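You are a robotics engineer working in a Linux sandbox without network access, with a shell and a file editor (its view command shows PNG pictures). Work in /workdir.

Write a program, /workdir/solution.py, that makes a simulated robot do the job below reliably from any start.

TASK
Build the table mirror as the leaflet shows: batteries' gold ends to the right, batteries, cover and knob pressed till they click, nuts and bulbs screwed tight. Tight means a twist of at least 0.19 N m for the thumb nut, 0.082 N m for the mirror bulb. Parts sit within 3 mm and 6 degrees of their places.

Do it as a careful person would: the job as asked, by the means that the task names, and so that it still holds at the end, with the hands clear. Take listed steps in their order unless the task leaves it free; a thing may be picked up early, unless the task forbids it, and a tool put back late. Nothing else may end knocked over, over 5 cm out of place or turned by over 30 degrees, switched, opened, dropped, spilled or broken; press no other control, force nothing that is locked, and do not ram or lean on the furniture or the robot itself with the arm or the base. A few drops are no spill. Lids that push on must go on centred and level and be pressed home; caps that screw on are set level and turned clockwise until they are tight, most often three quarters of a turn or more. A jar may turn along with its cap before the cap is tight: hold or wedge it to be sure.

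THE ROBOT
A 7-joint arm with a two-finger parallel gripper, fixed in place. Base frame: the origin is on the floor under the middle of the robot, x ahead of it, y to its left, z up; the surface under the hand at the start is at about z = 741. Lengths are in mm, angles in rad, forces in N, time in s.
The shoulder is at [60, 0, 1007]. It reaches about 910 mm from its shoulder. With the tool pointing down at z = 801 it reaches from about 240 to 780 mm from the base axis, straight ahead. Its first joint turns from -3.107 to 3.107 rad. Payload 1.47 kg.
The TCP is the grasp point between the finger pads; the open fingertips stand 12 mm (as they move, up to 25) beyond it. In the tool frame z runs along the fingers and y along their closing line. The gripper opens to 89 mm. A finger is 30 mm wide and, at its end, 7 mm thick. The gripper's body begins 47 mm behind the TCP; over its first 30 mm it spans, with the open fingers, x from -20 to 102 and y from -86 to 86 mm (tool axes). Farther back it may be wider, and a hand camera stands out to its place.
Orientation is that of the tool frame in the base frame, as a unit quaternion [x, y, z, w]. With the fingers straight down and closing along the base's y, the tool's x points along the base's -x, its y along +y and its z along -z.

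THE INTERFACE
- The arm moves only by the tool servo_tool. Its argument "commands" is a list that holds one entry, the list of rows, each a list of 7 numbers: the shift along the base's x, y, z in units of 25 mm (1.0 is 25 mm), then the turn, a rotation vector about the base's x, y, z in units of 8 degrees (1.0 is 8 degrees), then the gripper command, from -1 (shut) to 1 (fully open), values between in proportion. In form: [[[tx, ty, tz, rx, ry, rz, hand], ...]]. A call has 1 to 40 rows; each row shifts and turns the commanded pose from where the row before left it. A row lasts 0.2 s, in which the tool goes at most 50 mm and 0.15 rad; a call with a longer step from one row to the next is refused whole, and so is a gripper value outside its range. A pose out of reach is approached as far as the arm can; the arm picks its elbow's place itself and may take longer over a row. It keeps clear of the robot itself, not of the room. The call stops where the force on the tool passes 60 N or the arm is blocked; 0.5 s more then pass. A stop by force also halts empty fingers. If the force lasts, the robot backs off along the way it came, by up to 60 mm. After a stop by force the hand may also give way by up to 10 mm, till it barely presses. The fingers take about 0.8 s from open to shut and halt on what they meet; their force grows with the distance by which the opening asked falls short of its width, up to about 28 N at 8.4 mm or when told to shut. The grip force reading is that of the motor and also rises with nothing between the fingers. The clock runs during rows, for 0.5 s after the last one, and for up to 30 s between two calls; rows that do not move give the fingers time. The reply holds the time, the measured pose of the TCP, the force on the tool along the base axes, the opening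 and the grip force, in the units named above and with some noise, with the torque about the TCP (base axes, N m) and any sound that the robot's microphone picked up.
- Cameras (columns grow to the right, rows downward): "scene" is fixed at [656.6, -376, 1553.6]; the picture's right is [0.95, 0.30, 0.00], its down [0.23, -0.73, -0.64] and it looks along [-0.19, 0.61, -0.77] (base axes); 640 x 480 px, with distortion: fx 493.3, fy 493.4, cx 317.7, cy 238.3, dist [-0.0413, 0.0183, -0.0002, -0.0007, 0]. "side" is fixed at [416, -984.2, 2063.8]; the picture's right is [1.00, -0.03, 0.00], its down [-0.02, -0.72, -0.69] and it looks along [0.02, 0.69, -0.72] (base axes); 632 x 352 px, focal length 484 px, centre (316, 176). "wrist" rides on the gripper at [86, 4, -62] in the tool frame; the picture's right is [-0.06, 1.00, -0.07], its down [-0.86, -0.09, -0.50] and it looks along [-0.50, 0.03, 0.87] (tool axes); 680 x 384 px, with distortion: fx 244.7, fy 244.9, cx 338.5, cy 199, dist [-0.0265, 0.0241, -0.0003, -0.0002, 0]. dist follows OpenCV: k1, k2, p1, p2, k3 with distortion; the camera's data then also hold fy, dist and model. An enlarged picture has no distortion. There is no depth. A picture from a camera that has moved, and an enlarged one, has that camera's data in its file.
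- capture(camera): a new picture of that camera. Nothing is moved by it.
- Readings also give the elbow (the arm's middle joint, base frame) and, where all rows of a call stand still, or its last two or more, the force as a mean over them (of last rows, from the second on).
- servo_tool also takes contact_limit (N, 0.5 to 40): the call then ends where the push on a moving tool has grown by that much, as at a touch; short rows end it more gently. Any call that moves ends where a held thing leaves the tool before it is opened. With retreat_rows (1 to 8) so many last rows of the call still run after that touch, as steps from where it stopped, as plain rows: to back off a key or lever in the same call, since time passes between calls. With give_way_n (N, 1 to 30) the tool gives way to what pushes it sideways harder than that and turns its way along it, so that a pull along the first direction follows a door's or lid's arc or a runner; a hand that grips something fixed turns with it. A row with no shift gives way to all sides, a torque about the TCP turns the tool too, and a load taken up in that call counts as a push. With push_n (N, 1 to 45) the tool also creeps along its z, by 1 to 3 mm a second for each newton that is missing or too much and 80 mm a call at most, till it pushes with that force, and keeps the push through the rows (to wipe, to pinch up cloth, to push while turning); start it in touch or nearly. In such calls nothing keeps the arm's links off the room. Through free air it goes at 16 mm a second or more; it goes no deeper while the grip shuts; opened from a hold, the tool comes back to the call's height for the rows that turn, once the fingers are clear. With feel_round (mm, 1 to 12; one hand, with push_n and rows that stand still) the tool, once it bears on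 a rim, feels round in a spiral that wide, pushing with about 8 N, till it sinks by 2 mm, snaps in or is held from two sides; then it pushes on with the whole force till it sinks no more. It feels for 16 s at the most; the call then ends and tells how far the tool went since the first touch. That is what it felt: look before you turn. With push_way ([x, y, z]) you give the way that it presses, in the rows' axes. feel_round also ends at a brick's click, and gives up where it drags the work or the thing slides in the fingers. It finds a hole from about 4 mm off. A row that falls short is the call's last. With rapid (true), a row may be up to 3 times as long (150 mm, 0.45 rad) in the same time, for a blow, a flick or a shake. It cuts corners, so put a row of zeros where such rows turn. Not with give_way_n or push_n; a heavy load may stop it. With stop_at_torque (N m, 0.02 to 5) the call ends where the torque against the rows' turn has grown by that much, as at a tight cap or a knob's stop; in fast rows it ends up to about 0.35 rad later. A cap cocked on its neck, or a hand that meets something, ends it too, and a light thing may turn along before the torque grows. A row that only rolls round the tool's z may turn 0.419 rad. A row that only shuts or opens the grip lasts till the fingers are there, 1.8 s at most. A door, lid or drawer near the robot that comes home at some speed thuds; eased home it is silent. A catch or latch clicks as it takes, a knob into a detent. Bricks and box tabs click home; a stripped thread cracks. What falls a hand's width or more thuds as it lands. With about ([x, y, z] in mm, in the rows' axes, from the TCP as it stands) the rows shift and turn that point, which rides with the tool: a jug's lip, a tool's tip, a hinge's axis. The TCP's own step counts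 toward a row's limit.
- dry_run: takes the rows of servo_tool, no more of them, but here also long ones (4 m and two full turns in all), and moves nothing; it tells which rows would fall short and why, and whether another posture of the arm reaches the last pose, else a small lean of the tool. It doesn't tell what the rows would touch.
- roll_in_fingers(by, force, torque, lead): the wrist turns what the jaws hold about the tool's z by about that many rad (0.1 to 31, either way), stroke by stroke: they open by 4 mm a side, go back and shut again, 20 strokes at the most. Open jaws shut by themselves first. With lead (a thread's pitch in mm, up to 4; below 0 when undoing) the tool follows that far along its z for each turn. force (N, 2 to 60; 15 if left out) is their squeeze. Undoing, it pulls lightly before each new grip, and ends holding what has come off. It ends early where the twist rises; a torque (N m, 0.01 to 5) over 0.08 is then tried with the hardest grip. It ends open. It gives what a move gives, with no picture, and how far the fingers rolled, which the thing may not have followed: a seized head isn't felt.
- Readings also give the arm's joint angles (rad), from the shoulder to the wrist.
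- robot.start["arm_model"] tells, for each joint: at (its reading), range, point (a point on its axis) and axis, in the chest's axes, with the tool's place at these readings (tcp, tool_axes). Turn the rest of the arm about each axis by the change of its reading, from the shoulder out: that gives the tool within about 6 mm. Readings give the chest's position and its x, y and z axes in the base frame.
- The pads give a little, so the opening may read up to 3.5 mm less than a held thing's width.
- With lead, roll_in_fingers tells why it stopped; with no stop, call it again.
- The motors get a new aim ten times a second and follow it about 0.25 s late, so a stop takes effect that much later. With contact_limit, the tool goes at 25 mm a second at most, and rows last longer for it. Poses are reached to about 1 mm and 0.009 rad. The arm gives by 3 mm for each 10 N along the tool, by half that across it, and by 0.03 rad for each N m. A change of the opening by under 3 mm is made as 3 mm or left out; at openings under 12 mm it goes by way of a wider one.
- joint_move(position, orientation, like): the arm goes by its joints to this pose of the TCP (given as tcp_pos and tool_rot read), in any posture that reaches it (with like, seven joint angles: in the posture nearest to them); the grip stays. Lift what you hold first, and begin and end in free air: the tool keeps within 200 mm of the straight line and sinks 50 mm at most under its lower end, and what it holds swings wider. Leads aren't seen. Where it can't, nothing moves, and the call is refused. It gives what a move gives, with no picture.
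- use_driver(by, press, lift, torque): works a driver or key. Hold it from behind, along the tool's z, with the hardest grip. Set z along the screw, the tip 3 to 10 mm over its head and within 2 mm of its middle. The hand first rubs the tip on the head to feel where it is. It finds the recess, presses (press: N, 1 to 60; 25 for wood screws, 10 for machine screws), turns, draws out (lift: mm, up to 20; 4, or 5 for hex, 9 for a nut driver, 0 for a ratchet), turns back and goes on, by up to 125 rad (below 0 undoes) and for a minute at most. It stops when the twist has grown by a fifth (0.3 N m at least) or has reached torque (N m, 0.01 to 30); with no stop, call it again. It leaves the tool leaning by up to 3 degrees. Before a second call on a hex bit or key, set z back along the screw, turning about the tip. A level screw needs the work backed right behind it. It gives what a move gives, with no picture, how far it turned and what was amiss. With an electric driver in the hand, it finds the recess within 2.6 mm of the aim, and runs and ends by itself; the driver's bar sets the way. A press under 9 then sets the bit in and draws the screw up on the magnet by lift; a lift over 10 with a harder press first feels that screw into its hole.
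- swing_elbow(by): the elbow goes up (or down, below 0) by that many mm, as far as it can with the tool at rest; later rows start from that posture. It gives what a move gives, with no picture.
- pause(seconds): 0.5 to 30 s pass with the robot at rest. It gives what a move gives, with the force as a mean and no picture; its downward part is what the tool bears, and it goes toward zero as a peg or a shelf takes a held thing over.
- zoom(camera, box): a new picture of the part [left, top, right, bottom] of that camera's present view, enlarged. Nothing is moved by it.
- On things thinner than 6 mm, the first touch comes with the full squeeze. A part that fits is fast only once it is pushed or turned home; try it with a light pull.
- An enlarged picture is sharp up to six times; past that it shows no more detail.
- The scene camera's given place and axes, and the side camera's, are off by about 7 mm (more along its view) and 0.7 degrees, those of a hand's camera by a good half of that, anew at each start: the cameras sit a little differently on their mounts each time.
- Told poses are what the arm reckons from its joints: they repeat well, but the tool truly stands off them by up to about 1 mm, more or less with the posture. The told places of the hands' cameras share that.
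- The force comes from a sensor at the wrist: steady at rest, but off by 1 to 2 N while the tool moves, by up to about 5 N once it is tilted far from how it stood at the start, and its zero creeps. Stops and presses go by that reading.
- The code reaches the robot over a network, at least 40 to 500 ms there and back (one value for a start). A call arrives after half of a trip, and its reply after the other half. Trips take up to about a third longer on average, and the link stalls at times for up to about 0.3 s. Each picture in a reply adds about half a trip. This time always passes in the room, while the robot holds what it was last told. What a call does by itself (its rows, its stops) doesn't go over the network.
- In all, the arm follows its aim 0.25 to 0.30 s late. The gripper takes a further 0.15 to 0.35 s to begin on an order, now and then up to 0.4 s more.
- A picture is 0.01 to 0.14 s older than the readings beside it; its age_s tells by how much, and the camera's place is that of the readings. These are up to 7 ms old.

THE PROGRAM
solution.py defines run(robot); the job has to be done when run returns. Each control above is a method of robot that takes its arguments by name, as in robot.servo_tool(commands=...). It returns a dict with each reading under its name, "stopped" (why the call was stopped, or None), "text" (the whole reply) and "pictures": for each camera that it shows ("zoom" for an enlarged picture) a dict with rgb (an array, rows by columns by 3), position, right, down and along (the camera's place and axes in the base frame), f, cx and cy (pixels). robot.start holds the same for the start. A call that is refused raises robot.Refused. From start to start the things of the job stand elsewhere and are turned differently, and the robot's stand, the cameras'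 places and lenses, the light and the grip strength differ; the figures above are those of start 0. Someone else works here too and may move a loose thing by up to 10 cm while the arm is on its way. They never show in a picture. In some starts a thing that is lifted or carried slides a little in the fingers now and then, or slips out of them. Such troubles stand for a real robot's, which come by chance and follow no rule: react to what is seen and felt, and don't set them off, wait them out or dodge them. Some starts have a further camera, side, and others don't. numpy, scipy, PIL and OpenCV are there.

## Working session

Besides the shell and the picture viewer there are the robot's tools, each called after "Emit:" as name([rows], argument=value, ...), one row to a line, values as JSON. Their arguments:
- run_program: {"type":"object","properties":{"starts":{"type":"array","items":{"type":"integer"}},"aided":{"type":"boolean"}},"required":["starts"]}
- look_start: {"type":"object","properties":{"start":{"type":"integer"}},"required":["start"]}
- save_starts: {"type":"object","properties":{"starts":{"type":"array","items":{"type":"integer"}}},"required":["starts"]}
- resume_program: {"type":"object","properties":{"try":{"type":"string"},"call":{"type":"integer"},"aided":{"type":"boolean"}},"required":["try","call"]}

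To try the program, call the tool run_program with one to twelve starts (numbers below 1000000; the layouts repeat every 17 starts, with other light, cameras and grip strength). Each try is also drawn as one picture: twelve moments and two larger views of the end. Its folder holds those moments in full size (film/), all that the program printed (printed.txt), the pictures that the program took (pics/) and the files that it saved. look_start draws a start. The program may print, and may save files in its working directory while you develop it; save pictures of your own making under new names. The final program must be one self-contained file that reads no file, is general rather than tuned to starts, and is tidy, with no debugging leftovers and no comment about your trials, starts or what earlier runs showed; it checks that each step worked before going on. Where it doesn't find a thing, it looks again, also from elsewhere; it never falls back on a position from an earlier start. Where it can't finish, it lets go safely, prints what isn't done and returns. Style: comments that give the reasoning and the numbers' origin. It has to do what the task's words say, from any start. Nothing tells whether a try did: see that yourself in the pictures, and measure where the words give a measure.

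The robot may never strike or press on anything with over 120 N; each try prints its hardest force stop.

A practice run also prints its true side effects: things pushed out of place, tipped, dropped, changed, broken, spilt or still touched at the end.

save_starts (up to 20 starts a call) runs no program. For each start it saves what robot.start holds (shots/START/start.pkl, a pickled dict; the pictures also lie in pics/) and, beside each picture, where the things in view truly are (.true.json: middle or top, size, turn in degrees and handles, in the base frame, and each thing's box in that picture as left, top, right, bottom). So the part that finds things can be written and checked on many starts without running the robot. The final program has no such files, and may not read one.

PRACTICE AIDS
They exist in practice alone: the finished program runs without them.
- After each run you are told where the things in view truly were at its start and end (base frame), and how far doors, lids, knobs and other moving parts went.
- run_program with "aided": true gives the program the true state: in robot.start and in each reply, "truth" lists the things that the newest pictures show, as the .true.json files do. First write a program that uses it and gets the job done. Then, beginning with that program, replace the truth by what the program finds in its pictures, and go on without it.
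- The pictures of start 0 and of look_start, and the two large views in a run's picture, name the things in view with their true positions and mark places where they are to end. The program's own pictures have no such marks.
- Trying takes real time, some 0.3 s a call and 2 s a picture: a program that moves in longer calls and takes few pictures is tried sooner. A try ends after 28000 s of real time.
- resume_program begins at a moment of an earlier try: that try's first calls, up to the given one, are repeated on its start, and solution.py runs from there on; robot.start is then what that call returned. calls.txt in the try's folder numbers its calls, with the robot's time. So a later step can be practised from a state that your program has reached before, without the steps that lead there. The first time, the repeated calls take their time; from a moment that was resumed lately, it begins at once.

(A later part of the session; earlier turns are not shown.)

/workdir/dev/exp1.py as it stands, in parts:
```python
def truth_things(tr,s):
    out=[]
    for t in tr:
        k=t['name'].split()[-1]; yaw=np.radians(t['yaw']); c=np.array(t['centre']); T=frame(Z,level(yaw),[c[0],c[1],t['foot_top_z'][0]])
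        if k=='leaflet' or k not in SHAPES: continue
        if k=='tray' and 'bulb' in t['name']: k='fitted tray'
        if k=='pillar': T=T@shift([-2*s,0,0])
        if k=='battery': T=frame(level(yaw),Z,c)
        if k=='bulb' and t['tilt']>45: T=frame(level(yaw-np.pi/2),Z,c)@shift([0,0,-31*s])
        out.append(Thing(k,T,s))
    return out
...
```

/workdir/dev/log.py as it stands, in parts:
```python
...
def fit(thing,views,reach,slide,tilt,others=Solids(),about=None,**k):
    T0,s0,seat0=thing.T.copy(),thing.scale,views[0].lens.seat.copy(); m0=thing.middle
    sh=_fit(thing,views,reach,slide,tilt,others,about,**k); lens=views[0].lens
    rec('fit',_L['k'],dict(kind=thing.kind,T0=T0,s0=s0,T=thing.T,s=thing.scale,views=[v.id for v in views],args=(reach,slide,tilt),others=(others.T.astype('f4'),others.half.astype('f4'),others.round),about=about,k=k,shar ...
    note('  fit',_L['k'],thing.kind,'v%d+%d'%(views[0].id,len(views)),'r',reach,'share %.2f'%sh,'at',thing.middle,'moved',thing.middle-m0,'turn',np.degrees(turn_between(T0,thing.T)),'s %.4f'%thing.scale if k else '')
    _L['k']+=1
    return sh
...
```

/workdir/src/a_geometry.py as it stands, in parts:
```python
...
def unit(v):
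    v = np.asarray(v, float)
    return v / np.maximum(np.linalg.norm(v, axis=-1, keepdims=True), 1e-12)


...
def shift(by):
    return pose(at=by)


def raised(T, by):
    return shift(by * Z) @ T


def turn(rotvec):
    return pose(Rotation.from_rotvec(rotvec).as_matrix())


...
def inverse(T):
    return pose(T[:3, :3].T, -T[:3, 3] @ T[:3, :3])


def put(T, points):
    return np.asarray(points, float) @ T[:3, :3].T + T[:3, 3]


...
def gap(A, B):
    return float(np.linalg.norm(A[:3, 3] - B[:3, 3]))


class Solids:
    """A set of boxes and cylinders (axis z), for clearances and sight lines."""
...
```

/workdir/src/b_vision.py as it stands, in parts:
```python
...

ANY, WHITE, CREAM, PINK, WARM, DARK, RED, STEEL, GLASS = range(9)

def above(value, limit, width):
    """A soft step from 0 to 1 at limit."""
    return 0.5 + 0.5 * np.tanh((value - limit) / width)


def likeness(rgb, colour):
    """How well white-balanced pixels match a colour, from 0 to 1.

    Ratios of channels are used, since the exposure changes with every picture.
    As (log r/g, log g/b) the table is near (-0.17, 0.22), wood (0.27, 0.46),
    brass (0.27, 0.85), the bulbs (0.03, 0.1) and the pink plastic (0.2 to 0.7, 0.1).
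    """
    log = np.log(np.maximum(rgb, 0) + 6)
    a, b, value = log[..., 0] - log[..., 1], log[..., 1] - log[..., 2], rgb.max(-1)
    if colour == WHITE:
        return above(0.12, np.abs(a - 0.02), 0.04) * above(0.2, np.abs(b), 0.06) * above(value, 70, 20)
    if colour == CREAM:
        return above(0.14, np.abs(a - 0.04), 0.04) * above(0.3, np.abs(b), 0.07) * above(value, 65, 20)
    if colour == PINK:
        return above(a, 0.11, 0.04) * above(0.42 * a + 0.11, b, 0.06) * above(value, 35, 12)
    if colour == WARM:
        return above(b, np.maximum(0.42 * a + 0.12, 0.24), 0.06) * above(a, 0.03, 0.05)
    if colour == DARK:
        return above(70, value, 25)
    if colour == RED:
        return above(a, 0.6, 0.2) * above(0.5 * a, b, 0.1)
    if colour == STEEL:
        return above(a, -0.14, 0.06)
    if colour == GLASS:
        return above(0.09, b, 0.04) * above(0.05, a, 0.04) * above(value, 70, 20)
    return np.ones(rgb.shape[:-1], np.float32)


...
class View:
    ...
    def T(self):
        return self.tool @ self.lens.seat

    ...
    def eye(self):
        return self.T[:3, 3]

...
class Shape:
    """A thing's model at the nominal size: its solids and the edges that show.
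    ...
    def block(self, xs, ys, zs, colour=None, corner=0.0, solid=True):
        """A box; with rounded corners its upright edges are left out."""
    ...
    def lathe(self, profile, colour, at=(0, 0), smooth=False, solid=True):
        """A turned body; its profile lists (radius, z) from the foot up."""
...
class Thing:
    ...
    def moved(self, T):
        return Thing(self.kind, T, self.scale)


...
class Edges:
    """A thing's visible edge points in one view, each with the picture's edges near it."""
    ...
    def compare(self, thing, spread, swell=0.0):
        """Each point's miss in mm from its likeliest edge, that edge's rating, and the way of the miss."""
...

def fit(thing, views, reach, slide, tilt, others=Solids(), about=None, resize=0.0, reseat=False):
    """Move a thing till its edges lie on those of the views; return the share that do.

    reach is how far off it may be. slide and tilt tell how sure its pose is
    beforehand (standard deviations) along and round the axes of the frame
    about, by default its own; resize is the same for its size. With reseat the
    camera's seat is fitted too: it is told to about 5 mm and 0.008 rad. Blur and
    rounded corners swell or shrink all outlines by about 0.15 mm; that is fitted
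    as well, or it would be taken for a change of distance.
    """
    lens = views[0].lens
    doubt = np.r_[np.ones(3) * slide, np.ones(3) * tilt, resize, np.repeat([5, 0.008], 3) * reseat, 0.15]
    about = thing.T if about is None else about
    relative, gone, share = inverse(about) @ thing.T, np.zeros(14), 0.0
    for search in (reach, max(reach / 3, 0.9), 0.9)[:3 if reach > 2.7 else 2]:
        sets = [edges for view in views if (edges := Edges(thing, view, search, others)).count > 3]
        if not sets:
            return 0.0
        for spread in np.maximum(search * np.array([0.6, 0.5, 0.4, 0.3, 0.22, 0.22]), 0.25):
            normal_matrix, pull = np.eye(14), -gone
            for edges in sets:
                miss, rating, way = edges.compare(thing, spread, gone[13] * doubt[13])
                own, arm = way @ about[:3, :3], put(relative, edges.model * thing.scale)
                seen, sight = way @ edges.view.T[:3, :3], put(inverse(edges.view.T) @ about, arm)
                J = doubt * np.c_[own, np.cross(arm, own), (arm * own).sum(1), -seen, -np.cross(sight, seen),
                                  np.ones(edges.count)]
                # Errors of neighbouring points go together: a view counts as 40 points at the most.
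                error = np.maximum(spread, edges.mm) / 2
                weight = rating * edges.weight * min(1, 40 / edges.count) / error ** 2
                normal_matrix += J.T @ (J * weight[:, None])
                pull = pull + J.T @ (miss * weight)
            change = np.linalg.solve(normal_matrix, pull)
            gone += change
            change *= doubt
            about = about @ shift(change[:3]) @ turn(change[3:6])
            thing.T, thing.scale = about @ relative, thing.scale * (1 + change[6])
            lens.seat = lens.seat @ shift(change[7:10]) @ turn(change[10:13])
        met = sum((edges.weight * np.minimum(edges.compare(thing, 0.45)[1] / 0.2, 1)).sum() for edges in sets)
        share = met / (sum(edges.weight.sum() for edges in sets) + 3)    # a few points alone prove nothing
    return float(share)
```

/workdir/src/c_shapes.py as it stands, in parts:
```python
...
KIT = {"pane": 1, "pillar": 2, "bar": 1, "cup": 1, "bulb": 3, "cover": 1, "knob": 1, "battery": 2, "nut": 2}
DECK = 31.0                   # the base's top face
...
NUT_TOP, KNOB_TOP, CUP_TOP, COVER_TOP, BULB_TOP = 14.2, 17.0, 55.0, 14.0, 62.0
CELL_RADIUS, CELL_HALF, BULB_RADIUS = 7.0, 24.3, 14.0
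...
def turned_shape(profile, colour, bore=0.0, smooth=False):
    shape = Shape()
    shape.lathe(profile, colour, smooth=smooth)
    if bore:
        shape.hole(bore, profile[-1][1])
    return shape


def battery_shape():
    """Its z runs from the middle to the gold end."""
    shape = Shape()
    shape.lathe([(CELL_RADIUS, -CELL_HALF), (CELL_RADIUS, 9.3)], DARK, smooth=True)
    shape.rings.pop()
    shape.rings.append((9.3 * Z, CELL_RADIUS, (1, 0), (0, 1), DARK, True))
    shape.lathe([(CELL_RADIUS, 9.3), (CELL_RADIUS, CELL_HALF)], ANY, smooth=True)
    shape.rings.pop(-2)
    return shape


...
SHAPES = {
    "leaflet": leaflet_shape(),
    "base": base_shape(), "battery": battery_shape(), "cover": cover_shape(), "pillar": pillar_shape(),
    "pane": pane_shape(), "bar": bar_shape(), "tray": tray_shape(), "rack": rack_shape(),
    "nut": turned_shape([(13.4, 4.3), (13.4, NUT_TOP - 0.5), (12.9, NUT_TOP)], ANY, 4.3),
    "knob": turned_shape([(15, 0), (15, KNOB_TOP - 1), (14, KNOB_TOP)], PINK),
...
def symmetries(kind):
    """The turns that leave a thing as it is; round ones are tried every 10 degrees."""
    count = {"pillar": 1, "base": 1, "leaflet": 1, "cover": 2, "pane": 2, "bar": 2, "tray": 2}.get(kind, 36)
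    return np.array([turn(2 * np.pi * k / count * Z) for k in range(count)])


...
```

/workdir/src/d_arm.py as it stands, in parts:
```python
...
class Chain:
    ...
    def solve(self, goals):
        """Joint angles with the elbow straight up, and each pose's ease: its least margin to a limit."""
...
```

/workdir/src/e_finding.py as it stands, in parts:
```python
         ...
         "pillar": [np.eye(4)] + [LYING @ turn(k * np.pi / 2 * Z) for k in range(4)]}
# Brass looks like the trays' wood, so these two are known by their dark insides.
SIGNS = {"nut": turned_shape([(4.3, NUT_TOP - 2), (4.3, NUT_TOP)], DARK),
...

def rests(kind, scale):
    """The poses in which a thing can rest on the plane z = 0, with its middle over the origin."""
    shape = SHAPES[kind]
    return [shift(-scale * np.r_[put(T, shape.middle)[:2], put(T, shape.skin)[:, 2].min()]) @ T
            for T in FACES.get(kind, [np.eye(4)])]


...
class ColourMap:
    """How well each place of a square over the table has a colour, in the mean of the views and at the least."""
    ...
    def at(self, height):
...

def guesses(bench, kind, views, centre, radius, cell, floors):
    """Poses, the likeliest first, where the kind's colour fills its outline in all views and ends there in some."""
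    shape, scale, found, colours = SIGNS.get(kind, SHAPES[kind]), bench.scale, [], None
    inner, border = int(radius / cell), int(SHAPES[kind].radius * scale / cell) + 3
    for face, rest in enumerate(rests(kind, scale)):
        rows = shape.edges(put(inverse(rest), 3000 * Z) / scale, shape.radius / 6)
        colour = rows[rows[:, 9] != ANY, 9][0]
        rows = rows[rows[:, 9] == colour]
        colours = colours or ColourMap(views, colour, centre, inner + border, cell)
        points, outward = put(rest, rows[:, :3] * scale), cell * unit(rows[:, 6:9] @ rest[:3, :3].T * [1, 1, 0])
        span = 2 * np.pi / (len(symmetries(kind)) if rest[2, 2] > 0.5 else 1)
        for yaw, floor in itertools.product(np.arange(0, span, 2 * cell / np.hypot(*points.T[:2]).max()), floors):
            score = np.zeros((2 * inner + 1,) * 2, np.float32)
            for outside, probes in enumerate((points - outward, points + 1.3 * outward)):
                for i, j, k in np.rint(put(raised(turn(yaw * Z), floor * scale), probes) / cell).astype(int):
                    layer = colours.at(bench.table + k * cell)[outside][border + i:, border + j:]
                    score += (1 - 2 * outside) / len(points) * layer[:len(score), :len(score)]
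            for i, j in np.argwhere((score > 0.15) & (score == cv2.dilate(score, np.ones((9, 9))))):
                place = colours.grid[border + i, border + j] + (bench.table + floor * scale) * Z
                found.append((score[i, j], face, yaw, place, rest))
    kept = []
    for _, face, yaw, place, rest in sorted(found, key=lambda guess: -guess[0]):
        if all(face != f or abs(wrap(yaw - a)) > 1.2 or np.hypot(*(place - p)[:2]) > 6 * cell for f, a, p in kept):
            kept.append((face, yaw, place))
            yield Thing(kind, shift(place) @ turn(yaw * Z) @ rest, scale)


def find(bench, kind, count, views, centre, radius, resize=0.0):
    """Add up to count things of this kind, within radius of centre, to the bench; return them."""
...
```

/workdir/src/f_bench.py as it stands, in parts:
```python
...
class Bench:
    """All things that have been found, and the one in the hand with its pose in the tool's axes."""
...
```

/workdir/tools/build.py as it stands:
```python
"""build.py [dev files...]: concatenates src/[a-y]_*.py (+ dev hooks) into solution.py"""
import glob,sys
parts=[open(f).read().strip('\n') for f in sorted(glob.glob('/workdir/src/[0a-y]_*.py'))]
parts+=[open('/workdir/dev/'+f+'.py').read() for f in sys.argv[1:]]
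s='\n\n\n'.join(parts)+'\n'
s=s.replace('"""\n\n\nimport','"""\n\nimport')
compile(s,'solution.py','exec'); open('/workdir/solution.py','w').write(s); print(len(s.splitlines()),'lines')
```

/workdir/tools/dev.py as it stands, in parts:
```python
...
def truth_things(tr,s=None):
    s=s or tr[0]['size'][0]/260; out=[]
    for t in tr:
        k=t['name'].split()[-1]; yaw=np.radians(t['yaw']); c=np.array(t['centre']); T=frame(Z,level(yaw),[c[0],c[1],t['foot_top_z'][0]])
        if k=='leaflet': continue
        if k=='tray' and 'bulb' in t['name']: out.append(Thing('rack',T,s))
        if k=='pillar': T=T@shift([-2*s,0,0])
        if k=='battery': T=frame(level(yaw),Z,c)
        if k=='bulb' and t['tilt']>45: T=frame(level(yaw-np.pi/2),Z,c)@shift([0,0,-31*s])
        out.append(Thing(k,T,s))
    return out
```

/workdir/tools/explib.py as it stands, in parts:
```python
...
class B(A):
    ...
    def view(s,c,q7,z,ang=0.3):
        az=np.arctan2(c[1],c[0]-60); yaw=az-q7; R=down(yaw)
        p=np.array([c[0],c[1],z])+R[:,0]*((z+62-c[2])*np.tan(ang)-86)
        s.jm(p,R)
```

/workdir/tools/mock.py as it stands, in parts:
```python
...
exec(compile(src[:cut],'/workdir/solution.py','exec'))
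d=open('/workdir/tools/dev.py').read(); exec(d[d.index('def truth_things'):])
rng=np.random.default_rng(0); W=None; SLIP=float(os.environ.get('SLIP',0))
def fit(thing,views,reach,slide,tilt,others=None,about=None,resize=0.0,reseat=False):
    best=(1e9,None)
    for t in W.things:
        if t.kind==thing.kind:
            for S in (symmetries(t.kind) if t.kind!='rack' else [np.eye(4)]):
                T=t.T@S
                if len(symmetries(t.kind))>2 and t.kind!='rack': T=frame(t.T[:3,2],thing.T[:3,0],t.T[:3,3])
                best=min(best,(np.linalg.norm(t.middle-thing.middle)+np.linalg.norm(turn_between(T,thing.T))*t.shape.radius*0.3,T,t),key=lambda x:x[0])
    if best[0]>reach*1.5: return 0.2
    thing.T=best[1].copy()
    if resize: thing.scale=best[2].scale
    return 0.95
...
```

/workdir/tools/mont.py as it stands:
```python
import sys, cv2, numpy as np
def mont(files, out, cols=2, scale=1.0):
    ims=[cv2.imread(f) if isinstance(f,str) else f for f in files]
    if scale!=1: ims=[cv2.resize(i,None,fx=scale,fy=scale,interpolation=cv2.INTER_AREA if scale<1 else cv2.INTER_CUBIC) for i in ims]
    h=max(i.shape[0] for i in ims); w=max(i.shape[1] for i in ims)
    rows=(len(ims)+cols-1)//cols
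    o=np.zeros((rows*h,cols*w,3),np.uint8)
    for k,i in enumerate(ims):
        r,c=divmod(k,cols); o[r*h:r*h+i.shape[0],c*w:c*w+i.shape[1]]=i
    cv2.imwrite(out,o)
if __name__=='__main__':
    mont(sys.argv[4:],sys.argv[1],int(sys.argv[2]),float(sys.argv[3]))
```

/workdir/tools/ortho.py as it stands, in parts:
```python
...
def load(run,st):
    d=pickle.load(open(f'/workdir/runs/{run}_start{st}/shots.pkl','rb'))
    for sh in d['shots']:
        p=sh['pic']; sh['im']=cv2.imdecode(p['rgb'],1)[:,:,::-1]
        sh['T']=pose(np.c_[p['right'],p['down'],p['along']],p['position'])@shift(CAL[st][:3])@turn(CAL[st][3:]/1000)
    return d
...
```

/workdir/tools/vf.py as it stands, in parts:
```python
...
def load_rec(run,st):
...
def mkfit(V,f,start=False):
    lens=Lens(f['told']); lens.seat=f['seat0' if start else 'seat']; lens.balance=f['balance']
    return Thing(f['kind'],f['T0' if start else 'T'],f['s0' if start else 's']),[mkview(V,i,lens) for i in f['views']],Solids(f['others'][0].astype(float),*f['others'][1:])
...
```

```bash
        s.chain=Chain(S); s.w=88.8; s.held=None; s.t=0; s.F=0; s.M=0; s.turned=0; s.n=0
    def reply(s,stopped=None,text='',**k):
        s.n+=1
        return dict(t=round(s.t,1),tcp_pos=s.T[:3,3].round(2).tolist(),tool_rot=Rotation.from_matrix(s.T[:3,:3]).as_quat(),ft_force=[0,0,s.F],ft_torque=[0,0,s.M],width=s.w,gripper_force=0,stopped=stopped,text=text+(stopped or ''),**{'joint angles':s.chain.solve(s.T)[0][0].round(2)},**k)
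    def capture(s,camera): return s.start
    def pause(s,seconds): s.t+=seconds; return s.reply()
    def zoom(s,camera,box):
        assert box[2]>box[0] and box[3]>box[1],box
        C=s.T@s.seat; return dict(pictures=dict(zoom=dict(rgb=np.full((20,30,3),200,np.uint8),f=100,cx=15,cy=10,position=C[:3,3],right=C[:3,0],down=C[:3,1],along=C[:3,2])))
    def set(s,T):
        if s.chain.ease(T)[0]<-0.15 and s.t>10: print('  !reach',s.t,T[:3,3].round(),s.chain.solve(T)[0].round(2))
        if 30<s.w<55 and not s.held and np.abs(put(inverse(s.base.T)@s.T,fingertip(s.w)*Z)/s.base.scale-[0,WELL_Y,25]).max()<4 and abs(T[2,3]-s.T[2,3])<.1: s.base.T=shift((T-s.T)[:3,3])@s.base.T
        s.T=T
        if s.held: s.held.T=T@s.rel
    def near_seat(s,t):
        for q in SEATS:
            p=s.base.at(*q.at)
            if q.kind==t.kind and np.hypot(*(p-t.T[:3,3])[:2])<4: return p[2]+{'nut':8,'bulb':5,'battery':4}.get(t.kind,0)
    def floor_gap(s,t):
        z=s.near_seat(t)
        if z is not None: return t.T[2,3]-z
        return min(t.skin()[:,2].min()-s.table,all_solids([o for o in s.things if o is not t]).near(t.middle,150).distance(t.skin()).min())
    def drop(s):
        t=s.held; s.held=None
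        while (g:=s.floor_gap(t))>0.3: t.T=raised(t.T,-g)
    def hand_gap(s,T): return hand_hull(round(s.w)).clearance(T,all_solids([t for t in s.things if t is not s.held]),1)
    def servo_tool(s,commands,contact_limit=None,push_n=None,stop_at_torque=None,**k):
        rows=np.array(commands[0]); assert 1<=len(rows)<=40 and np.abs(rows[:,6]).max()<=1; text=''; s.t+=0.7
        assert np.linalg.norm(rows[:,:3],axis=1).max()<=2 and np.linalg.norm(rows[:,3:6],axis=1).max()*np.radians(8)<=(0.15 if np.abs(rows[:,:5]).max()>0.02 else 0.419),rows
        for r in rows:
            s.t+=0.2; w=44.4*(r[6]+1)
            if w<1 and not s.held and s.w>1:
                s.w=0
                for t in s.things:
                    q=put(inverse(s.T),t.skin()); q=q[(abs(q[:,0])<16)&(q[:,2]<25)&(q[:,2]>-15)&(abs(q[:,1])<s.open/2)]
                    if t.kind in KIT and len(q): s.held,s.rel,s.w=t,inverse(s.T)@t.T,np.ptp(q[:,1])-.5; break
            elif w>=1:
                if s.held and w>s.w+1: s.drop(); s.M=0
                if not s.held: s.w=s.open=w
            old=s.aim; s.aim=pose((turn(r[3:6]*np.radians(8))@s.aim)[:3,:3],s.aim[:3,3]+25*r[:3])
            if s.F:
                d=s.T[2,3]-s.aim[2,3]; text+='heard: snap\n'*int(s.F<12<=2.4*d); s.F=max(2.4*d,0)
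                if s.F: continue
            if s.held and s.held.kind in('nut','bulb') and r[5]<0 and abs(r[:2]).max()<.01 and s.near_seat(s.held) and s.floor_gap(s.held)<1:
                s.held.turned=getattr(s.held,'turned',0)-r[5]*np.radians(8); s.M=min(max(s.held.turned-12,0)*5,0.35)
                if stop_at_torque and s.M>stop_at_torque: s.aim=s.T; return s.reply('stopped in row 1: the torque')
            if s.held and rng.random()<SLIP and s.held.kind not in('pane',) and r[2]>0: s.drop(); s.w=0; s.aim=s.T; return s.reply('the held thing left the tool')
            if r[2]<0 and abs(r[:2]).max()<1e-3:
                for T in line(old,s.aim,0.7 if contact_limit else 5):
                    prev=s.T; s.set(T)
                    if s.hand_gap(T)<-0.3 or (s.held and s.floor_gap(s.held)<-0.3):
                        s.set(prev)
                        if contact_limit: s.aim=s.T; return s.reply('stopped in row 1: the force on the tool changed')
                        s.F=2.4*(s.T[2,3]-s.aim[2,3]); break
            else:
                s.set(s.aim)
                if s.hand_gap(s.T)<-1.2: print('  !hit',round(s.t),s.T[:3,3].round(),s.hand_gap(s.T))
        return s.reply(text=text)
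    def joint_move(s,position,orientation,like):
        s.t+=2; s.aim=pose(Rotation.from_quat(orientation).as_matrix(),position); s.set(s.aim); return s.reply()
    def roll_in_fingers(s,by,force,torque,lead):
        s.t+=30; s.turned+=1
        if s.held: s.held.T=raised(s.held.T,-{'nut':8,'bulb':5}[s.held.kind]); s.held=None; s.w=s.open=s.w+8
        return s.reply(**{'fingers rolled':by if s.turned%2 else 2.0})
exec(compile('\n'*src[:cut].count('\n')+src[cut:],'/workdir/solution.py','exec'))
for st in map(int,sys.argv[1:]):
    os.makedirs(f'/workdir/runs/mock_start{st}',exist_ok=True); os.chdir(f'/workdir/runs/mock_start{st}')
    if '_L' in globals(): _L.clear()
    W=Mock(st); t0=time.time(); run(W); L=open('log.txt').read() if '_L' in globals() else ''
    print(st,'sim %.0f calls %d cpu %.0f'%(W.t,W.n,time.time()-t0),'lay',re.findall(r'> lay_out (\w+)',L),re.findall('SETBACK.*',L)[:6],flush=True)
EOF
python3 tools/build.py log && timeout 560 python3 tools/mock.py 10 2>&1 | tail -20
```

```text
1751 lines
exception      ~~~~~~~~~~~^^^^^^^^^^^^^^^^^^^^^^^^^^^^^^^^^^^^^^^^^^^^^^^^^
  File "/workdir/solution.py", line 868, in fit_resting
    return fit(thing, views, reach, (reach, reach, height), tilt, bench.obstacles(thing), about, resize)
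TypeError: fit() takes from 5 to 7 positional arguments but 8 were given

10 sim 3 calls 2 cpu 0 lay [] []
```

```bash
cd /workdir && sed -i 's/bench.obstacles(thing), about, resize)/bench.obstacles(thing), about, resize=resize)/' src/e_finding.py && sed -i "s/'s %.4f'%thing.scale if k else ''/'s %.4f'%thing.scale if k.get('resize') else ''/" dev/log.py && python3 tools/build.py log && timeout 560 python3 tools/mock.py 10 2>&1 | tail -20
```

```text
1751 lines
  !hit 145 [470. -66. 780.] -1.4005674142526416
The table mirror is built.
10 sim 984 calls 415 cpu 36 lay ['battery'] []
```

```bash
cd /workdir && (python3 tools/mock.py 0 1 2 4 5 6 7 8 13 15 16 9 14 3 11 12 > tmp/mock1.txt 2>&1 &) ; cat > tmp/t10.py <<'EOF'
exec(open('/workdir/tools/vf.py').read())
import json
for st in (3,10,11):
    V,F,_=load_rec('008',st); f=F[2]; f['kind']='tray'; t,vs,_=mkfit(V,f)
    B=Bench.__new__(Bench); B.base=mkfit(V,F[1])[0]; B.table=t.T[2,3]; B.things=[t]; B.held=None; B.mounted=[]
    tr=truth_things(json.load(open(f'shots/{st}/pics/000_scene.true.json'))['things'])
    _fr=fit_resting
    for kind,n in KIT.items():
        t0=time.time(); S=[]
        def fit_resting(*a):
            S.append(_fr(*a)); return S[-1]
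        r=find(B,kind,n,vs,t.middle,170)
        print(st,kind,'%.1fs'%(time.time()-t0),[min(np.linalg.norm(x.middle-y.middle) for y in tr if y.kind==kind).round(1).item() for x in r],' '.join('%d'%(100*s) for s in S))
    fit_resting=_fr
EOF
OPENBLAS_NUM_THREADS=1 python3 tmp/t10.py
```

```text
3 pane 0.5s [] 18 22 18 18 18 26 17 23 15 12 22
3 pillar 1.9s [] 10 20 14 16 17 27 15 12 19 18 15 16 15 18 11 20 17 13
3 bar 0.8s [] 34 34 28 29 29 24 27 20 26 23 24
3 cup 0.6s [3.3] 77 53 39 44 42 40 40 40 32 54 42
3 bulb 0.8s [1.5, 4.1, 2.7] 84 82 89 42 37 43 44 47 53 46 40 45 42 44 60 51 31 39 42 49 36 27 40 28 38
3 cover 0.4s [1.5] 81 78 32 48 41 50 22 29 35 44 12
3 knob 0.3s [0.3] 66 42 30 25 16 13 16 15 28 20 27
3 battery 0.5s [1.5, 15.7] 78 62 51 66 39 44 33 51 33 55 29 42 25 11 26 38 35 35
3 nut 0.4s [0.9, 0.9] 89 50 89 54 60 60 39 57 46 38 51 63 27 37 31 36 30 46
10 pane 0.5s [] 14 17 18 14 15 18 15 18 16 15 11
10 pillar 1.9s [] 11 10 14 14 14 16 6 9 7 13 19 17 15 11 14 14 14 15
10 bar 0.8s [] 21 19 23 16 27 18 24 24 18 23 11
10 cup 0.6s [1.4] 34 49 45 36 91 40 29 39 27 22 49
10 bulb 0.8s [1.3, 1.0, 1.6] 89 93 50 50 91 48 48 37 41 43 45 43 39 36 34 22 30 45 43 33 29 38 36 35 14
10 cover 0.4s [1.5] 97 35 95 40 36 27 30 38 44 12 10
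10 knob 0.2s [1.2] 72 36 21 14 18 22 17 11 21 9 16
10 battery 0.5s [0.7, 1.2] 61 62 83 82 39 40 33 47 26 34 9 36 38 8 31 24 13 39
10 nut 0.4s [1.1, 1.0] 44 35 34 62 53 94 47 95 19 50 29 28 63 22 47 11 6 38
11 pane 0.5s [] 19 15 19 18 17 18 20 14 16 17 19
11 pillar 1.8s [] 23 18 10 21 8 20 27 13 14 25 24 16 14 11 18 12 18 14
11 bar 0.8s [] 18 18 20 17 16 20 9 16 18 21 21
11 cup 0.6s [2.2] 37 33 34 33 93 39 28 34 33 25 41
11 bulb 0.9s [2.5, 2.5] 87 33 45 90 36 38 32 35 43 37 36 37 42 27 30 15 23 38 53 37 51 16 35 21 25
11 cover 0.4s [2.5] 79 26 50 28 33 17 13 11 15 15 12
11 knob 0.3s [2.0] 77 29 24 12 26 19 30 17 7 13 12
11 battery 0.5s [1.5] 59 49 85 55 35 34 6 15 15 17 20 52 21 26 30 36 36 34
11 nut 0.4s [1.5, 2.1] 91 92 32 23 38 40 0 47 21 30 46 44 19 15 46 30 43 37
```

```bash
cd /workdir && sed -i 's/^import json/import json; ims=[]/; s/^    fit_resting=_fr/    fit_resting=_fr; ims+=[draw(v,B.things[1:])[30:350,120:560] for v in vs]\nmont(ims,"tmp\/a.png",2,1.6)/; s/for st in (3,10,11)/for st in (3,11)/' tmp/t10.py && OPENBLAS_NUM_THREADS=1 python3 tmp/t10.py >/dev/null
```

```text
(no output)
```

View /workdir/tmp/a.png

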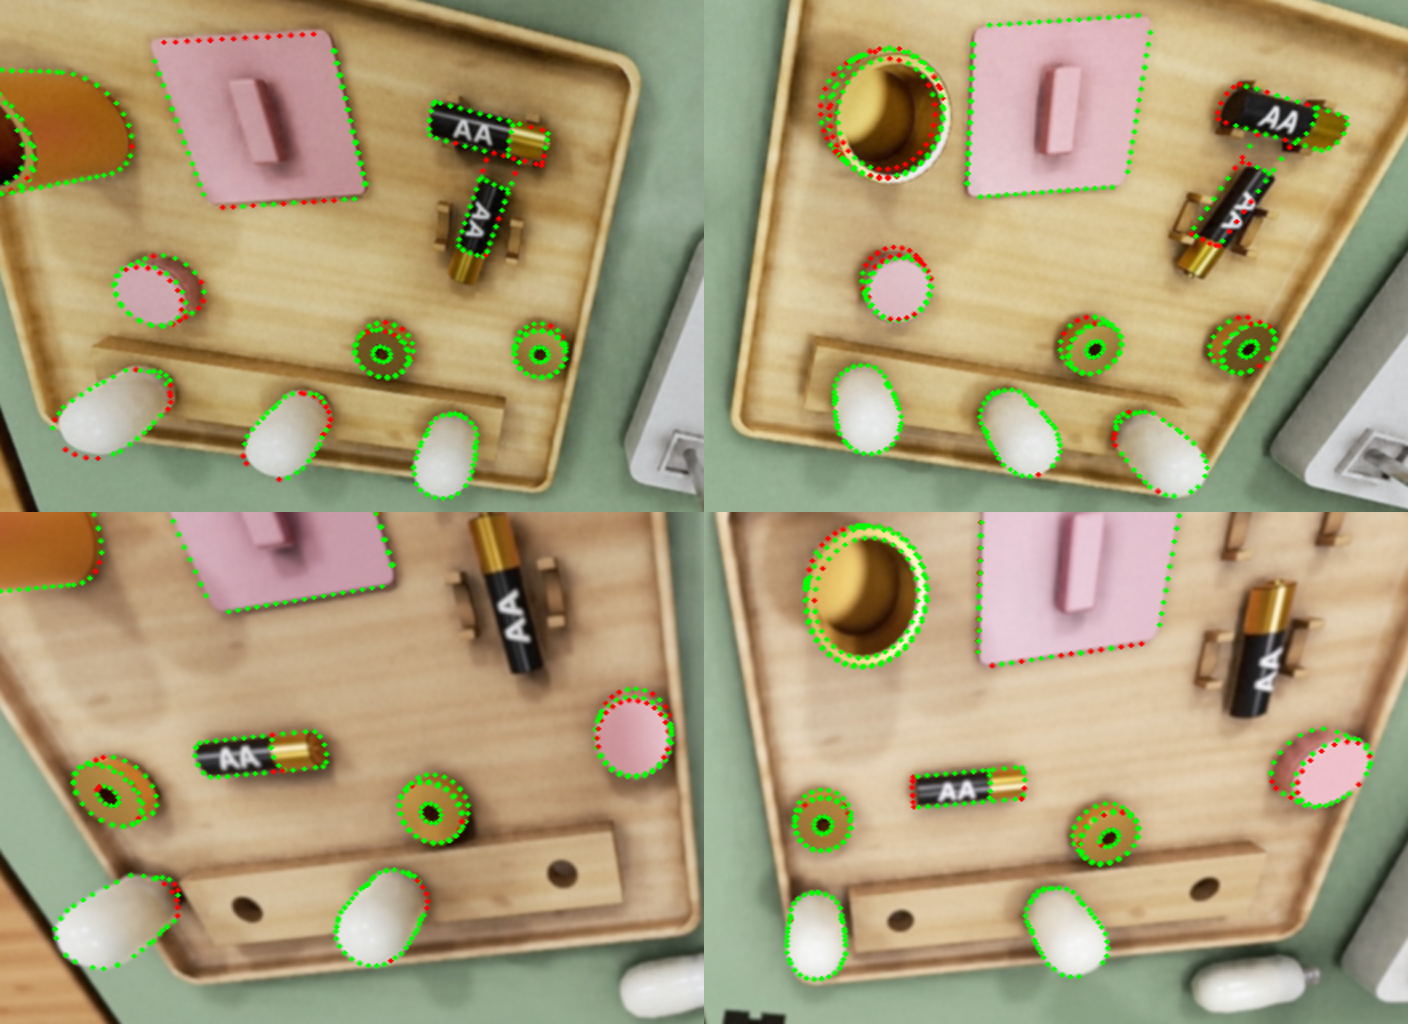

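```bash
cd /workdir && python3 - <<'EOF'
p='/workdir/src/b_vision.py'; s=open(p).read()
a=s.index('def fit(')
s=s[:a]+'''def fit(thing, views, reach, slide, tilt, others=Solids(), about=None, resize=0.0, reseat=False):
    """Move a thing till its edges lie on those of the views; return the share that do.

    reach is how far off it may be. slide and tilt tell how sure its pose is
    beforehand (standard deviations) along and round the axes of the frame
    about, by default its own; resize is the same for its size. With reseat the
    camera's seat is fitted too: it is told to about 5 mm and 0.008 rad.
    Two more errors are fitted so that they are not taken for the thing's: blur
    and rounded corners swell all outlines by about 0.15 mm, and from posture
    to posture the arm stands off its told pose by about 0.5 mm.
    """
    lens = views[0].lens
    posture = np.cumsum([0] + [gap(a.told, b.told) > 1 for a, b in zip(views, views[1:])])
    doubt = np.r_[np.ones(3) * slide, np.ones(3) * tilt, resize, np.repeat([5, 0.008], 3) * reseat, 0.15,
                  np.full(3 * posture[-1] + 3, 0.5 * (posture[-1] > 0))]
    about = thing.T if about is None else about
    relative, gone = inverse(about) @ thing.T, np.zeros(len(doubt))

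    def seen_from(k):
        return thing.moved(shift((gone * doubt)[14 + 3 * k:][:3]) @ thing.T)

    for search in (reach, max(reach / 3, 0.9), 0.9)[:3 if reach > 2.7 else 2]:
        sets = [(k, edges) for k, view in zip(posture, views)
                if (edges := Edges(seen_from(k), view, search, others)).count > 3]
        if not sets:
            return 0.0
        for spread in np.maximum(search * np.array([0.6, 0.5, 0.4, 0.3, 0.22, 0.22]), 0.25):
            normal_matrix, pull = np.eye(len(doubt)), -gone
            for k, edges in sets:
                miss, rating, way = edges.compare(seen_from(k), spread, gone[13] * doubt[13])
                own, arm = way @ about[:3, :3], put(relative, edges.model * thing.scale)
                seen, sight = way @ edges.view.T[:3, :3], put(inverse(edges.view.T) @ about, arm)
                J = doubt * np.c_[own, np.cross(arm, own), (arm * own).sum(1), -seen, -np.cross(sight, seen),
                                  np.ones(edges.count), np.kron(np.eye(posture[-1] + 1)[k], way)]
                # Errors of neighbouring points go together: a view counts as 40 points at the most.
                error = np.maximum(spread, edges.mm) / 2
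                weight = rating * edges.weight * min(1, 40 / edges.count) / error ** 2
                normal_matrix += J.T @ (J * weight[:, None])
                pull = pull + J.T @ (miss * weight)
            change = np.linalg.solve(normal_matrix, pull)
            gone += change
            change *= doubt
            about = about @ shift(change[:3]) @ turn(change[3:6])
            thing.T, thing.scale = about @ relative, thing.scale * (1 + change[6])
            lens.seat = lens.seat @ shift(change[7:10]) @ turn(change[10:13])
    met = sum((edges.weight * np.minimum(edges.compare(seen_from(k), 0.45)[1] / 0.2, 1)).sum() for k, edges in sets)
    return float(met / (sum(edges.weight.sum() for _, edges in sets) + 3))      # a few points alone prove nothing
'''
s=s.replace("ANY, WHITE, CREAM, PINK, WARM, DARK, RED, STEEL, GLASS = range(9)","ANY, WHITE, CREAM, PINK, WARM, BRASS, DARK, RED, STEEL, GLASS = range(10)")
s=s.replace('''    if colour == DARK:
''','''    if colour == BRASS:
        return above(b, 0.75, 0.2)
    if colour == DARK:
''')
open(p,'w').write(s)
p='/workdir/src/e_finding.py'; s=open(p).read()
a=s.index("# Brass looks"); b=s.index("def rests")
s=s[:a]+'''# What a thing shows from above, where its model's colours do not tell it.
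SIGNS = {"nut": turned_shape([(13.4, NUT_TOP - 2), (13.4, NUT_TOP)], BRASS),
         "cup": turned_shape([(19, 42), (19, 44)], BRASS), "base": Shape()}
SIGNS["nut"].lathe([(4.3, NUT_TOP - 2), (4.3, NUT_TOP)], DARK)
SIGNS["base"].block((-130, 130), (-70, 70), (0, DECK), WHITE)


'''+s[b:]
a=s.index("def guesses"); b=s.index("    kept = []")
s=s[:a]+'''def guesses(bench, kind, views, centre, radius, cell, floors):
    """Poses, the likeliest first, where the kind's colours fill its outline in all views and end there in some."""
    shape, scale, found = SIGNS.get(kind, SHAPES[kind]), bench.scale, []
    inner, border = int(radius / cell), int(SHAPES[kind].radius * scale / cell) + 3
    colour_map = functools.cache(lambda colour: ColourMap(views, colour, centre, inner + border, cell))
    for face, rest in enumerate(rests(kind, scale)):
        rows = shape.edges(put(inverse(rest), 3000 * Z) / scale, shape.radius / 6)
        rows = rows[rows[:, 9] != ANY]
        points, outward = put(rest, rows[:, :3] * scale), cell * unit(rows[:, 6:9] @ rest[:3, :3].T * [1, 1, 0])
        span = 2 * np.pi / (len(symmetries(kind)) if rest[2, 2] > 0.5 else 1)
        for yaw, floor in itertools.product(np.arange(0, span, 2 * cell / np.hypot(*points.T[:2]).max()), floors):
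            score, T = np.zeros((2 * inner + 1,) * 2, np.float32), raised(turn(yaw * Z), floor * scale)
            for outside, probes in enumerate((points - outward, points + 1.3 * outward)):
                for colour, (i, j, k) in zip(rows[:, 9], np.rint(put(T, probes) / cell).astype(int)):
                    layer = colour_map(colour).at(bench.table + k * cell)[outside][border + i:, border + j:]
                    score += (1 - 2 * outside) / len(points) * layer[:len(score), :len(score)]
            for i, j in np.argwhere((score > 0.15) & (score == cv2.dilate(score, np.ones((9, 9))))):
                place = np.r_[centre[:2] + cell * np.array([i - inner, j - inner]), bench.table + floor * scale]
                found.append((score[i, j], face, yaw, place, rest))
'''+s[b:]
open(p,'w').write(s)
p='/workdir/src/c_shapes.py'; s=open(p).read()
s=s.replace("(CELL_RADIUS, CELL_HALF)], ANY, smooth=True)","(CELL_RADIUS, CELL_HALF)], BRASS, smooth=True)").replace("(12.9, NUT_TOP)], ANY, 4.3)","(12.9, NUT_TOP)], BRASS, 4.3)")
open(p,'w').write(s)
EOF
sed -i 's/for st in (3,11)/for st in (3,10,11)/; s/in KIT.items():/in list(KIT.items())[3:]:/' tmp/t10.py; OPENBLAS_NUM_THREADS=1 python3 tmp/t10.py | cut -c1-90; cat tmp/mock1.txt | grep -v "is built" | cut -c1-250
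```

```text
3 cup 0.7s [2.2] 27 34 78 38 34 23 33 30 34 37 45
3 bulb 0.9s [1.5, 1.8, 1.5] 90 90 89 42 34 43 42 45 53 45 46 52 44 43 61 51 31 39 42 49 38
3 cover 0.4s [0.5] 97 97 43 45 47 49 37 37 50 45 13
3 knob 0.3s [0.3] 81 42 30 27 16 13 16 15 32 24 26
3 battery 0.7s [1.8, 4.4] 86 65 53 38 40 46 26 22 37 35 20 13 12 36 16 22 4 19
3 nut 0.5s [0.9, 1.0] 94 89 29 53 57 60 44 39 42 42 36 39 37 38 38 32 41 27
10 cup 0.6s [2.1] 24 30 30 41 30 32 75 31 52 40 35
10 bulb 0.9s [1.4, 1.3, 1.6] 90 93 49 51 92 49 48 36 41 43 46 45 41 40 32 20 31 45 45 33 3
10 cover 0.4s [0.8] 97 33 97 38 35 27 32 40 45 12 10
10 knob 0.3s [1.1] 75 33 21 16 18 21 17 12 23 8 16
10 battery 0.7s [1.4, 1.5] 82 86 49 57 42 39 22 28 25 36 15 39 33 28 22 22 22 37
10 nut 0.5s [1.1, 1.0] 95 90 42 55 50 36 39 35 0 68 33 29 28 30 35 50 25 31
11 cup 0.6s [1.1] 81 29 28 35 24 33 28 33 28 20 21
11 bulb 0.9s [2.3, 3.4] 88 31 42 90 36 47 36 34 43 40 38 39 42 26 30 15 20 38 51 37 51 17 
11 cover 0.4s [1.2] 87 28 49 28 33 14 14 12 14 16 11
11 knob 0.3s [2.5] 77 29 22 12 26 20 30 17 7 13 12
11 battery 0.7s [1.2, 1.0] 62 85 45 12 54 9 16 9 24 28 21 29 33 5 4 33 4 34
11 nut 0.5s [1.7, 1.6] 92 91 36 13 56 44 34 51 55 18 0 21 18 28 23 20 20 30
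exception ^^^^^^^^^^^^^^^^^^^
  File "scipy/spatial/transform/_rotation.pyx", line 1143, in scipy.spatial.transform._rotation.Rotation.from_matrix
ValueError: Non-positive determinant (left-handed or null coordinate frame) in rotation matrix 0: [[ 0.    0.   -0.74]
 [ 0.    0.    0.67]
 [ 0.    0.    0.  ]].

0 sim 50 calls 25 cpu 1 lay [] []
exception ^^^^^^^^^^^^^^^^^^^
  File "scipy/spatial/transform/_rotation.pyx", line 1143, in scipy.spatial.transform._rotation.Rotation.from_matrix
ValueError: Non-positive determinant (left-handed or null coordinate frame) in rotation matrix 0: [[ 0.    0.   -0.79]
 [ 0.    0.   -0.62]
 [ 0.    0.    0.  ]].

1 sim 50 calls 25 cpu 1 lay [] []
exception ^^^^^^^^^^^^^^^^^^^
  File "scipy/spatial/transform/_rotation.pyx", line 1143, in scipy.spatial.transform._rotation.Rotation.from_matrix
ValueError: Non-positive determinant (left-handed or null coordinate frame) in rotation matrix 0: [[ 0.    0.   -0.97]
 [ 0.    0.    0.22]
 [ 0.    0.    0.  ]].

2 sim 58 calls 29 cpu 1 lay [] []
exception ^^^^^^^^^^^^^^^^^^^
  File "scipy/spatial/transform/_rotation.pyx", line 1143, in scipy.spatial.transform._rotation.Rotation.from_matrix
ValueError: Non-positive determinant (left-handed or null coordinate frame) in rotation matrix 0: [[ 0.    0.    0.44]
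 [ 0.    0.   -0.9 ]
 [ 0.    0.    0.  ]].

4 sim 57 calls 29 cpu 1 lay [] []
exception ^^^^^^^^^^^^^^^^^^^
  File "scipy/spatial/transform/_rotation.pyx", line 1143, in scipy.spatial.transform._rotation.Rotation.from_matrix
ValueError: Non-positive determinant (left-handed or null coordinate frame) in rotation matrix 0: [[ 0.    0.   -0.66]
 [ 0.    0.   -0.75]
 [ 0.    0.    0.  ]].

5 sim 50 calls 25 cpu 1 lay [] []
exception ^^^^^^^^^^^^^^^^^^^
  File "scipy/spatial/transform/_rotation.pyx", line 1143, in scipy.spatial.transform._rotation.Rotation.from_matrix
ValueError: Non-positive determinant (left-handed or null coordinate frame) in rotation matrix 0: [[ 0.    0.    0.74]
 [ 0.    0.   -0.67]
 [ 0.    0.    0.  ]].

6 sim 50 calls 25 cpu 1 lay [] []
exception ^^^^^^^^^^^^^^^^^^^
  File "scipy/spatial/transform/_rotation.pyx", line 1143, in scipy.spatial.transform._rotation.Rotation.from_matrix
ValueError: Non-positive determinant (left-handed or null coordinate frame) in rotation matrix 0: [[ 0.    0.   -0.96]
 [ 0.    0.   -0.28]
 [ 0.    0.    0.  ]].

7 sim 51 calls 26 cpu 1 lay [] []
```

```bash
cd /workdir && pkill -f mock.py; python3 - <<'EOF'
p='/workdir/tools/mock.py'; s=open(p).read()
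s=s.replace("        if t.kind==thing.kind:\n","        if t.kind==thing.kind and t.T[:3,2]@thing.T[:3,2]>0.8:\n")
s=s.replace("for S in (symmetries(t.kind) if t.kind!='rack' else [np.eye(4)]):","for S in (symmetries(t.kind) if len(symmetries(t.kind))<3 else [np.eye(4)]):")
open(p,'w').write(s)
d=open('/workdir/tools/dev.py').read()
open('/workdir/dev/aid.py','w').write(d[d.index('def truth_things'):].replace("if k=='leaflet': continue","if k=='leaflet' or k not in SHAPES: continue")+'''
_TR={}; _rec=rec
def rec(*a):
    if a[0]=='truth':
        for t in a[3]: _TR[(t['name'],*t['centre'])]=(a[2],t)
    _rec(*a)
_guesses=guesses
def guesses(B,kind,views,centre,radius,*a):
    for t in truth_things([t for n,t in _TR.values() if n>=views[0].id],B.scale):
        if t.kind==kind and kind in KIT and np.abs(t.middle-centre)[:2].max()<radius:
            yield t.moved(shift(t.middle)@turn(np.pi*Z)@shift(-t.middle)@t.T); yield t
    yield from _guesses(B,kind,views,centre,radius,*a)
''')
EOF
python3 tools/build.py log aid && (timeout 500 python3 tools/mock.py 16 15 6 > tmp/mock1.txt 2>&1 & timeout 500 python3 tools/mock.py 8 7 2 > tmp/mock2.txt 2>&1; wait); cat tmp/mock[12].txt | grep -v "is built" | cut -c1-300 | head -40
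```

```text
1787 lines
  !hit 376 [602. 286. 828.] -1.24762995346927
  !hit 402 [602. 286. 828.] -1.24762995346927
  !hit 428 [602. 286. 828.] -1.24762995346927
  !hit 454 [602. 286. 828.] -1.24762995346927
  !hit 480 [602. 286. 828.] -1.24762995346927
  !hit 505 [602. 286. 828.] -1.24762995346927
  !hit 531 [602. 286. 828.] -1.24762995346927
Stopped, since the fingers did not get the nut. Not done: left nut, right nut, left bulb, middle bulb, right bulb, cup, knob.
16 sim 542 calls 305 cpu 18 lay [] ['SETBACK in take : the fingers did not get the nut', 'SETBACK in take : the fingers did not get the nut', 'SETBACK in take : the fingers did not get the nut', 'SETBACK in take : the fingers did not get the nut', 'SETBACK in take : the fingers did not get the nut',
Stopped, since the battery is no longer where it was. Not done: rear battery, front battery, cover, left pillar, right pillar, pane, light bar, left nut, right nut, left bulb, middle bulb, right bulb, cup, knob.
15 sim 327 calls 182 cpu 29 lay ['battery', 'battery', 'battery', 'battery', 'battery', 'battery', 'battery', 'battery'] ['SETBACK in inspect : the battery is no longer where it was', 'SETBACK in inspect : the battery is no longer where it was', 'SETBACK in inspect : the battery is no longer where i
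Stopped, since the fingers cannot get at the bulb. Not done: middle bulb, right bulb, cup, knob.
6 sim 1460 calls 742 cpu 206 lay ['battery', 'battery', 'nut', 'bulb', 'knob', 'bulb', 'knob', 'bulb', 'knob', 'bulb', 'knob', 'bulb', 'knob', 'bulb', 'knob', 'bulb', 'knob', 'bulb', 'knob', 'bulb', 'knob', 'bulb', 'knob', 'bulb', 'knob', 'bulb', 'knob', 'bulb', 'knob', 'bulb', 'knob', 'bulb', 'knob
  !hit 127 [392. 387. 798.] -1.3260186021175029
Stopped, since the fingers cannot get at the bulb. Not done: middle bulb, right bulb, cup, knob.
8 sim 1548 calls 802 cpu 229 lay ['bulb', 'bulb', 'bulb', 'bulb', 'bulb', 'bulb', 'bulb', 'bulb', 'bulb', 'bulb', 'bulb', 'bulb', 'bulb', 'bulb', 'bulb', 'bulb', 'bulb', 'bulb', 'bulb', 'bulb', 'bulb', 'bulb', 'bulb', 'bulb', 'bulb', 'bulb', 'bulb', 'bulb', 'bulb', 'bulb', 'bulb', 'bulb', 'bulb', 'b
  !hit 115 [421. 302. 786.] -2.365738981949298
  !hit 116 [421. 302. 792.] -2.186466488238729
7 sim 1062 calls 459 cpu 44 lay ['battery', 'bulb', 'knob', 'bulb'] []
2 sim 1046 calls 451 cpu 35 lay ['battery', 'bulb', 'bulb'] []
```

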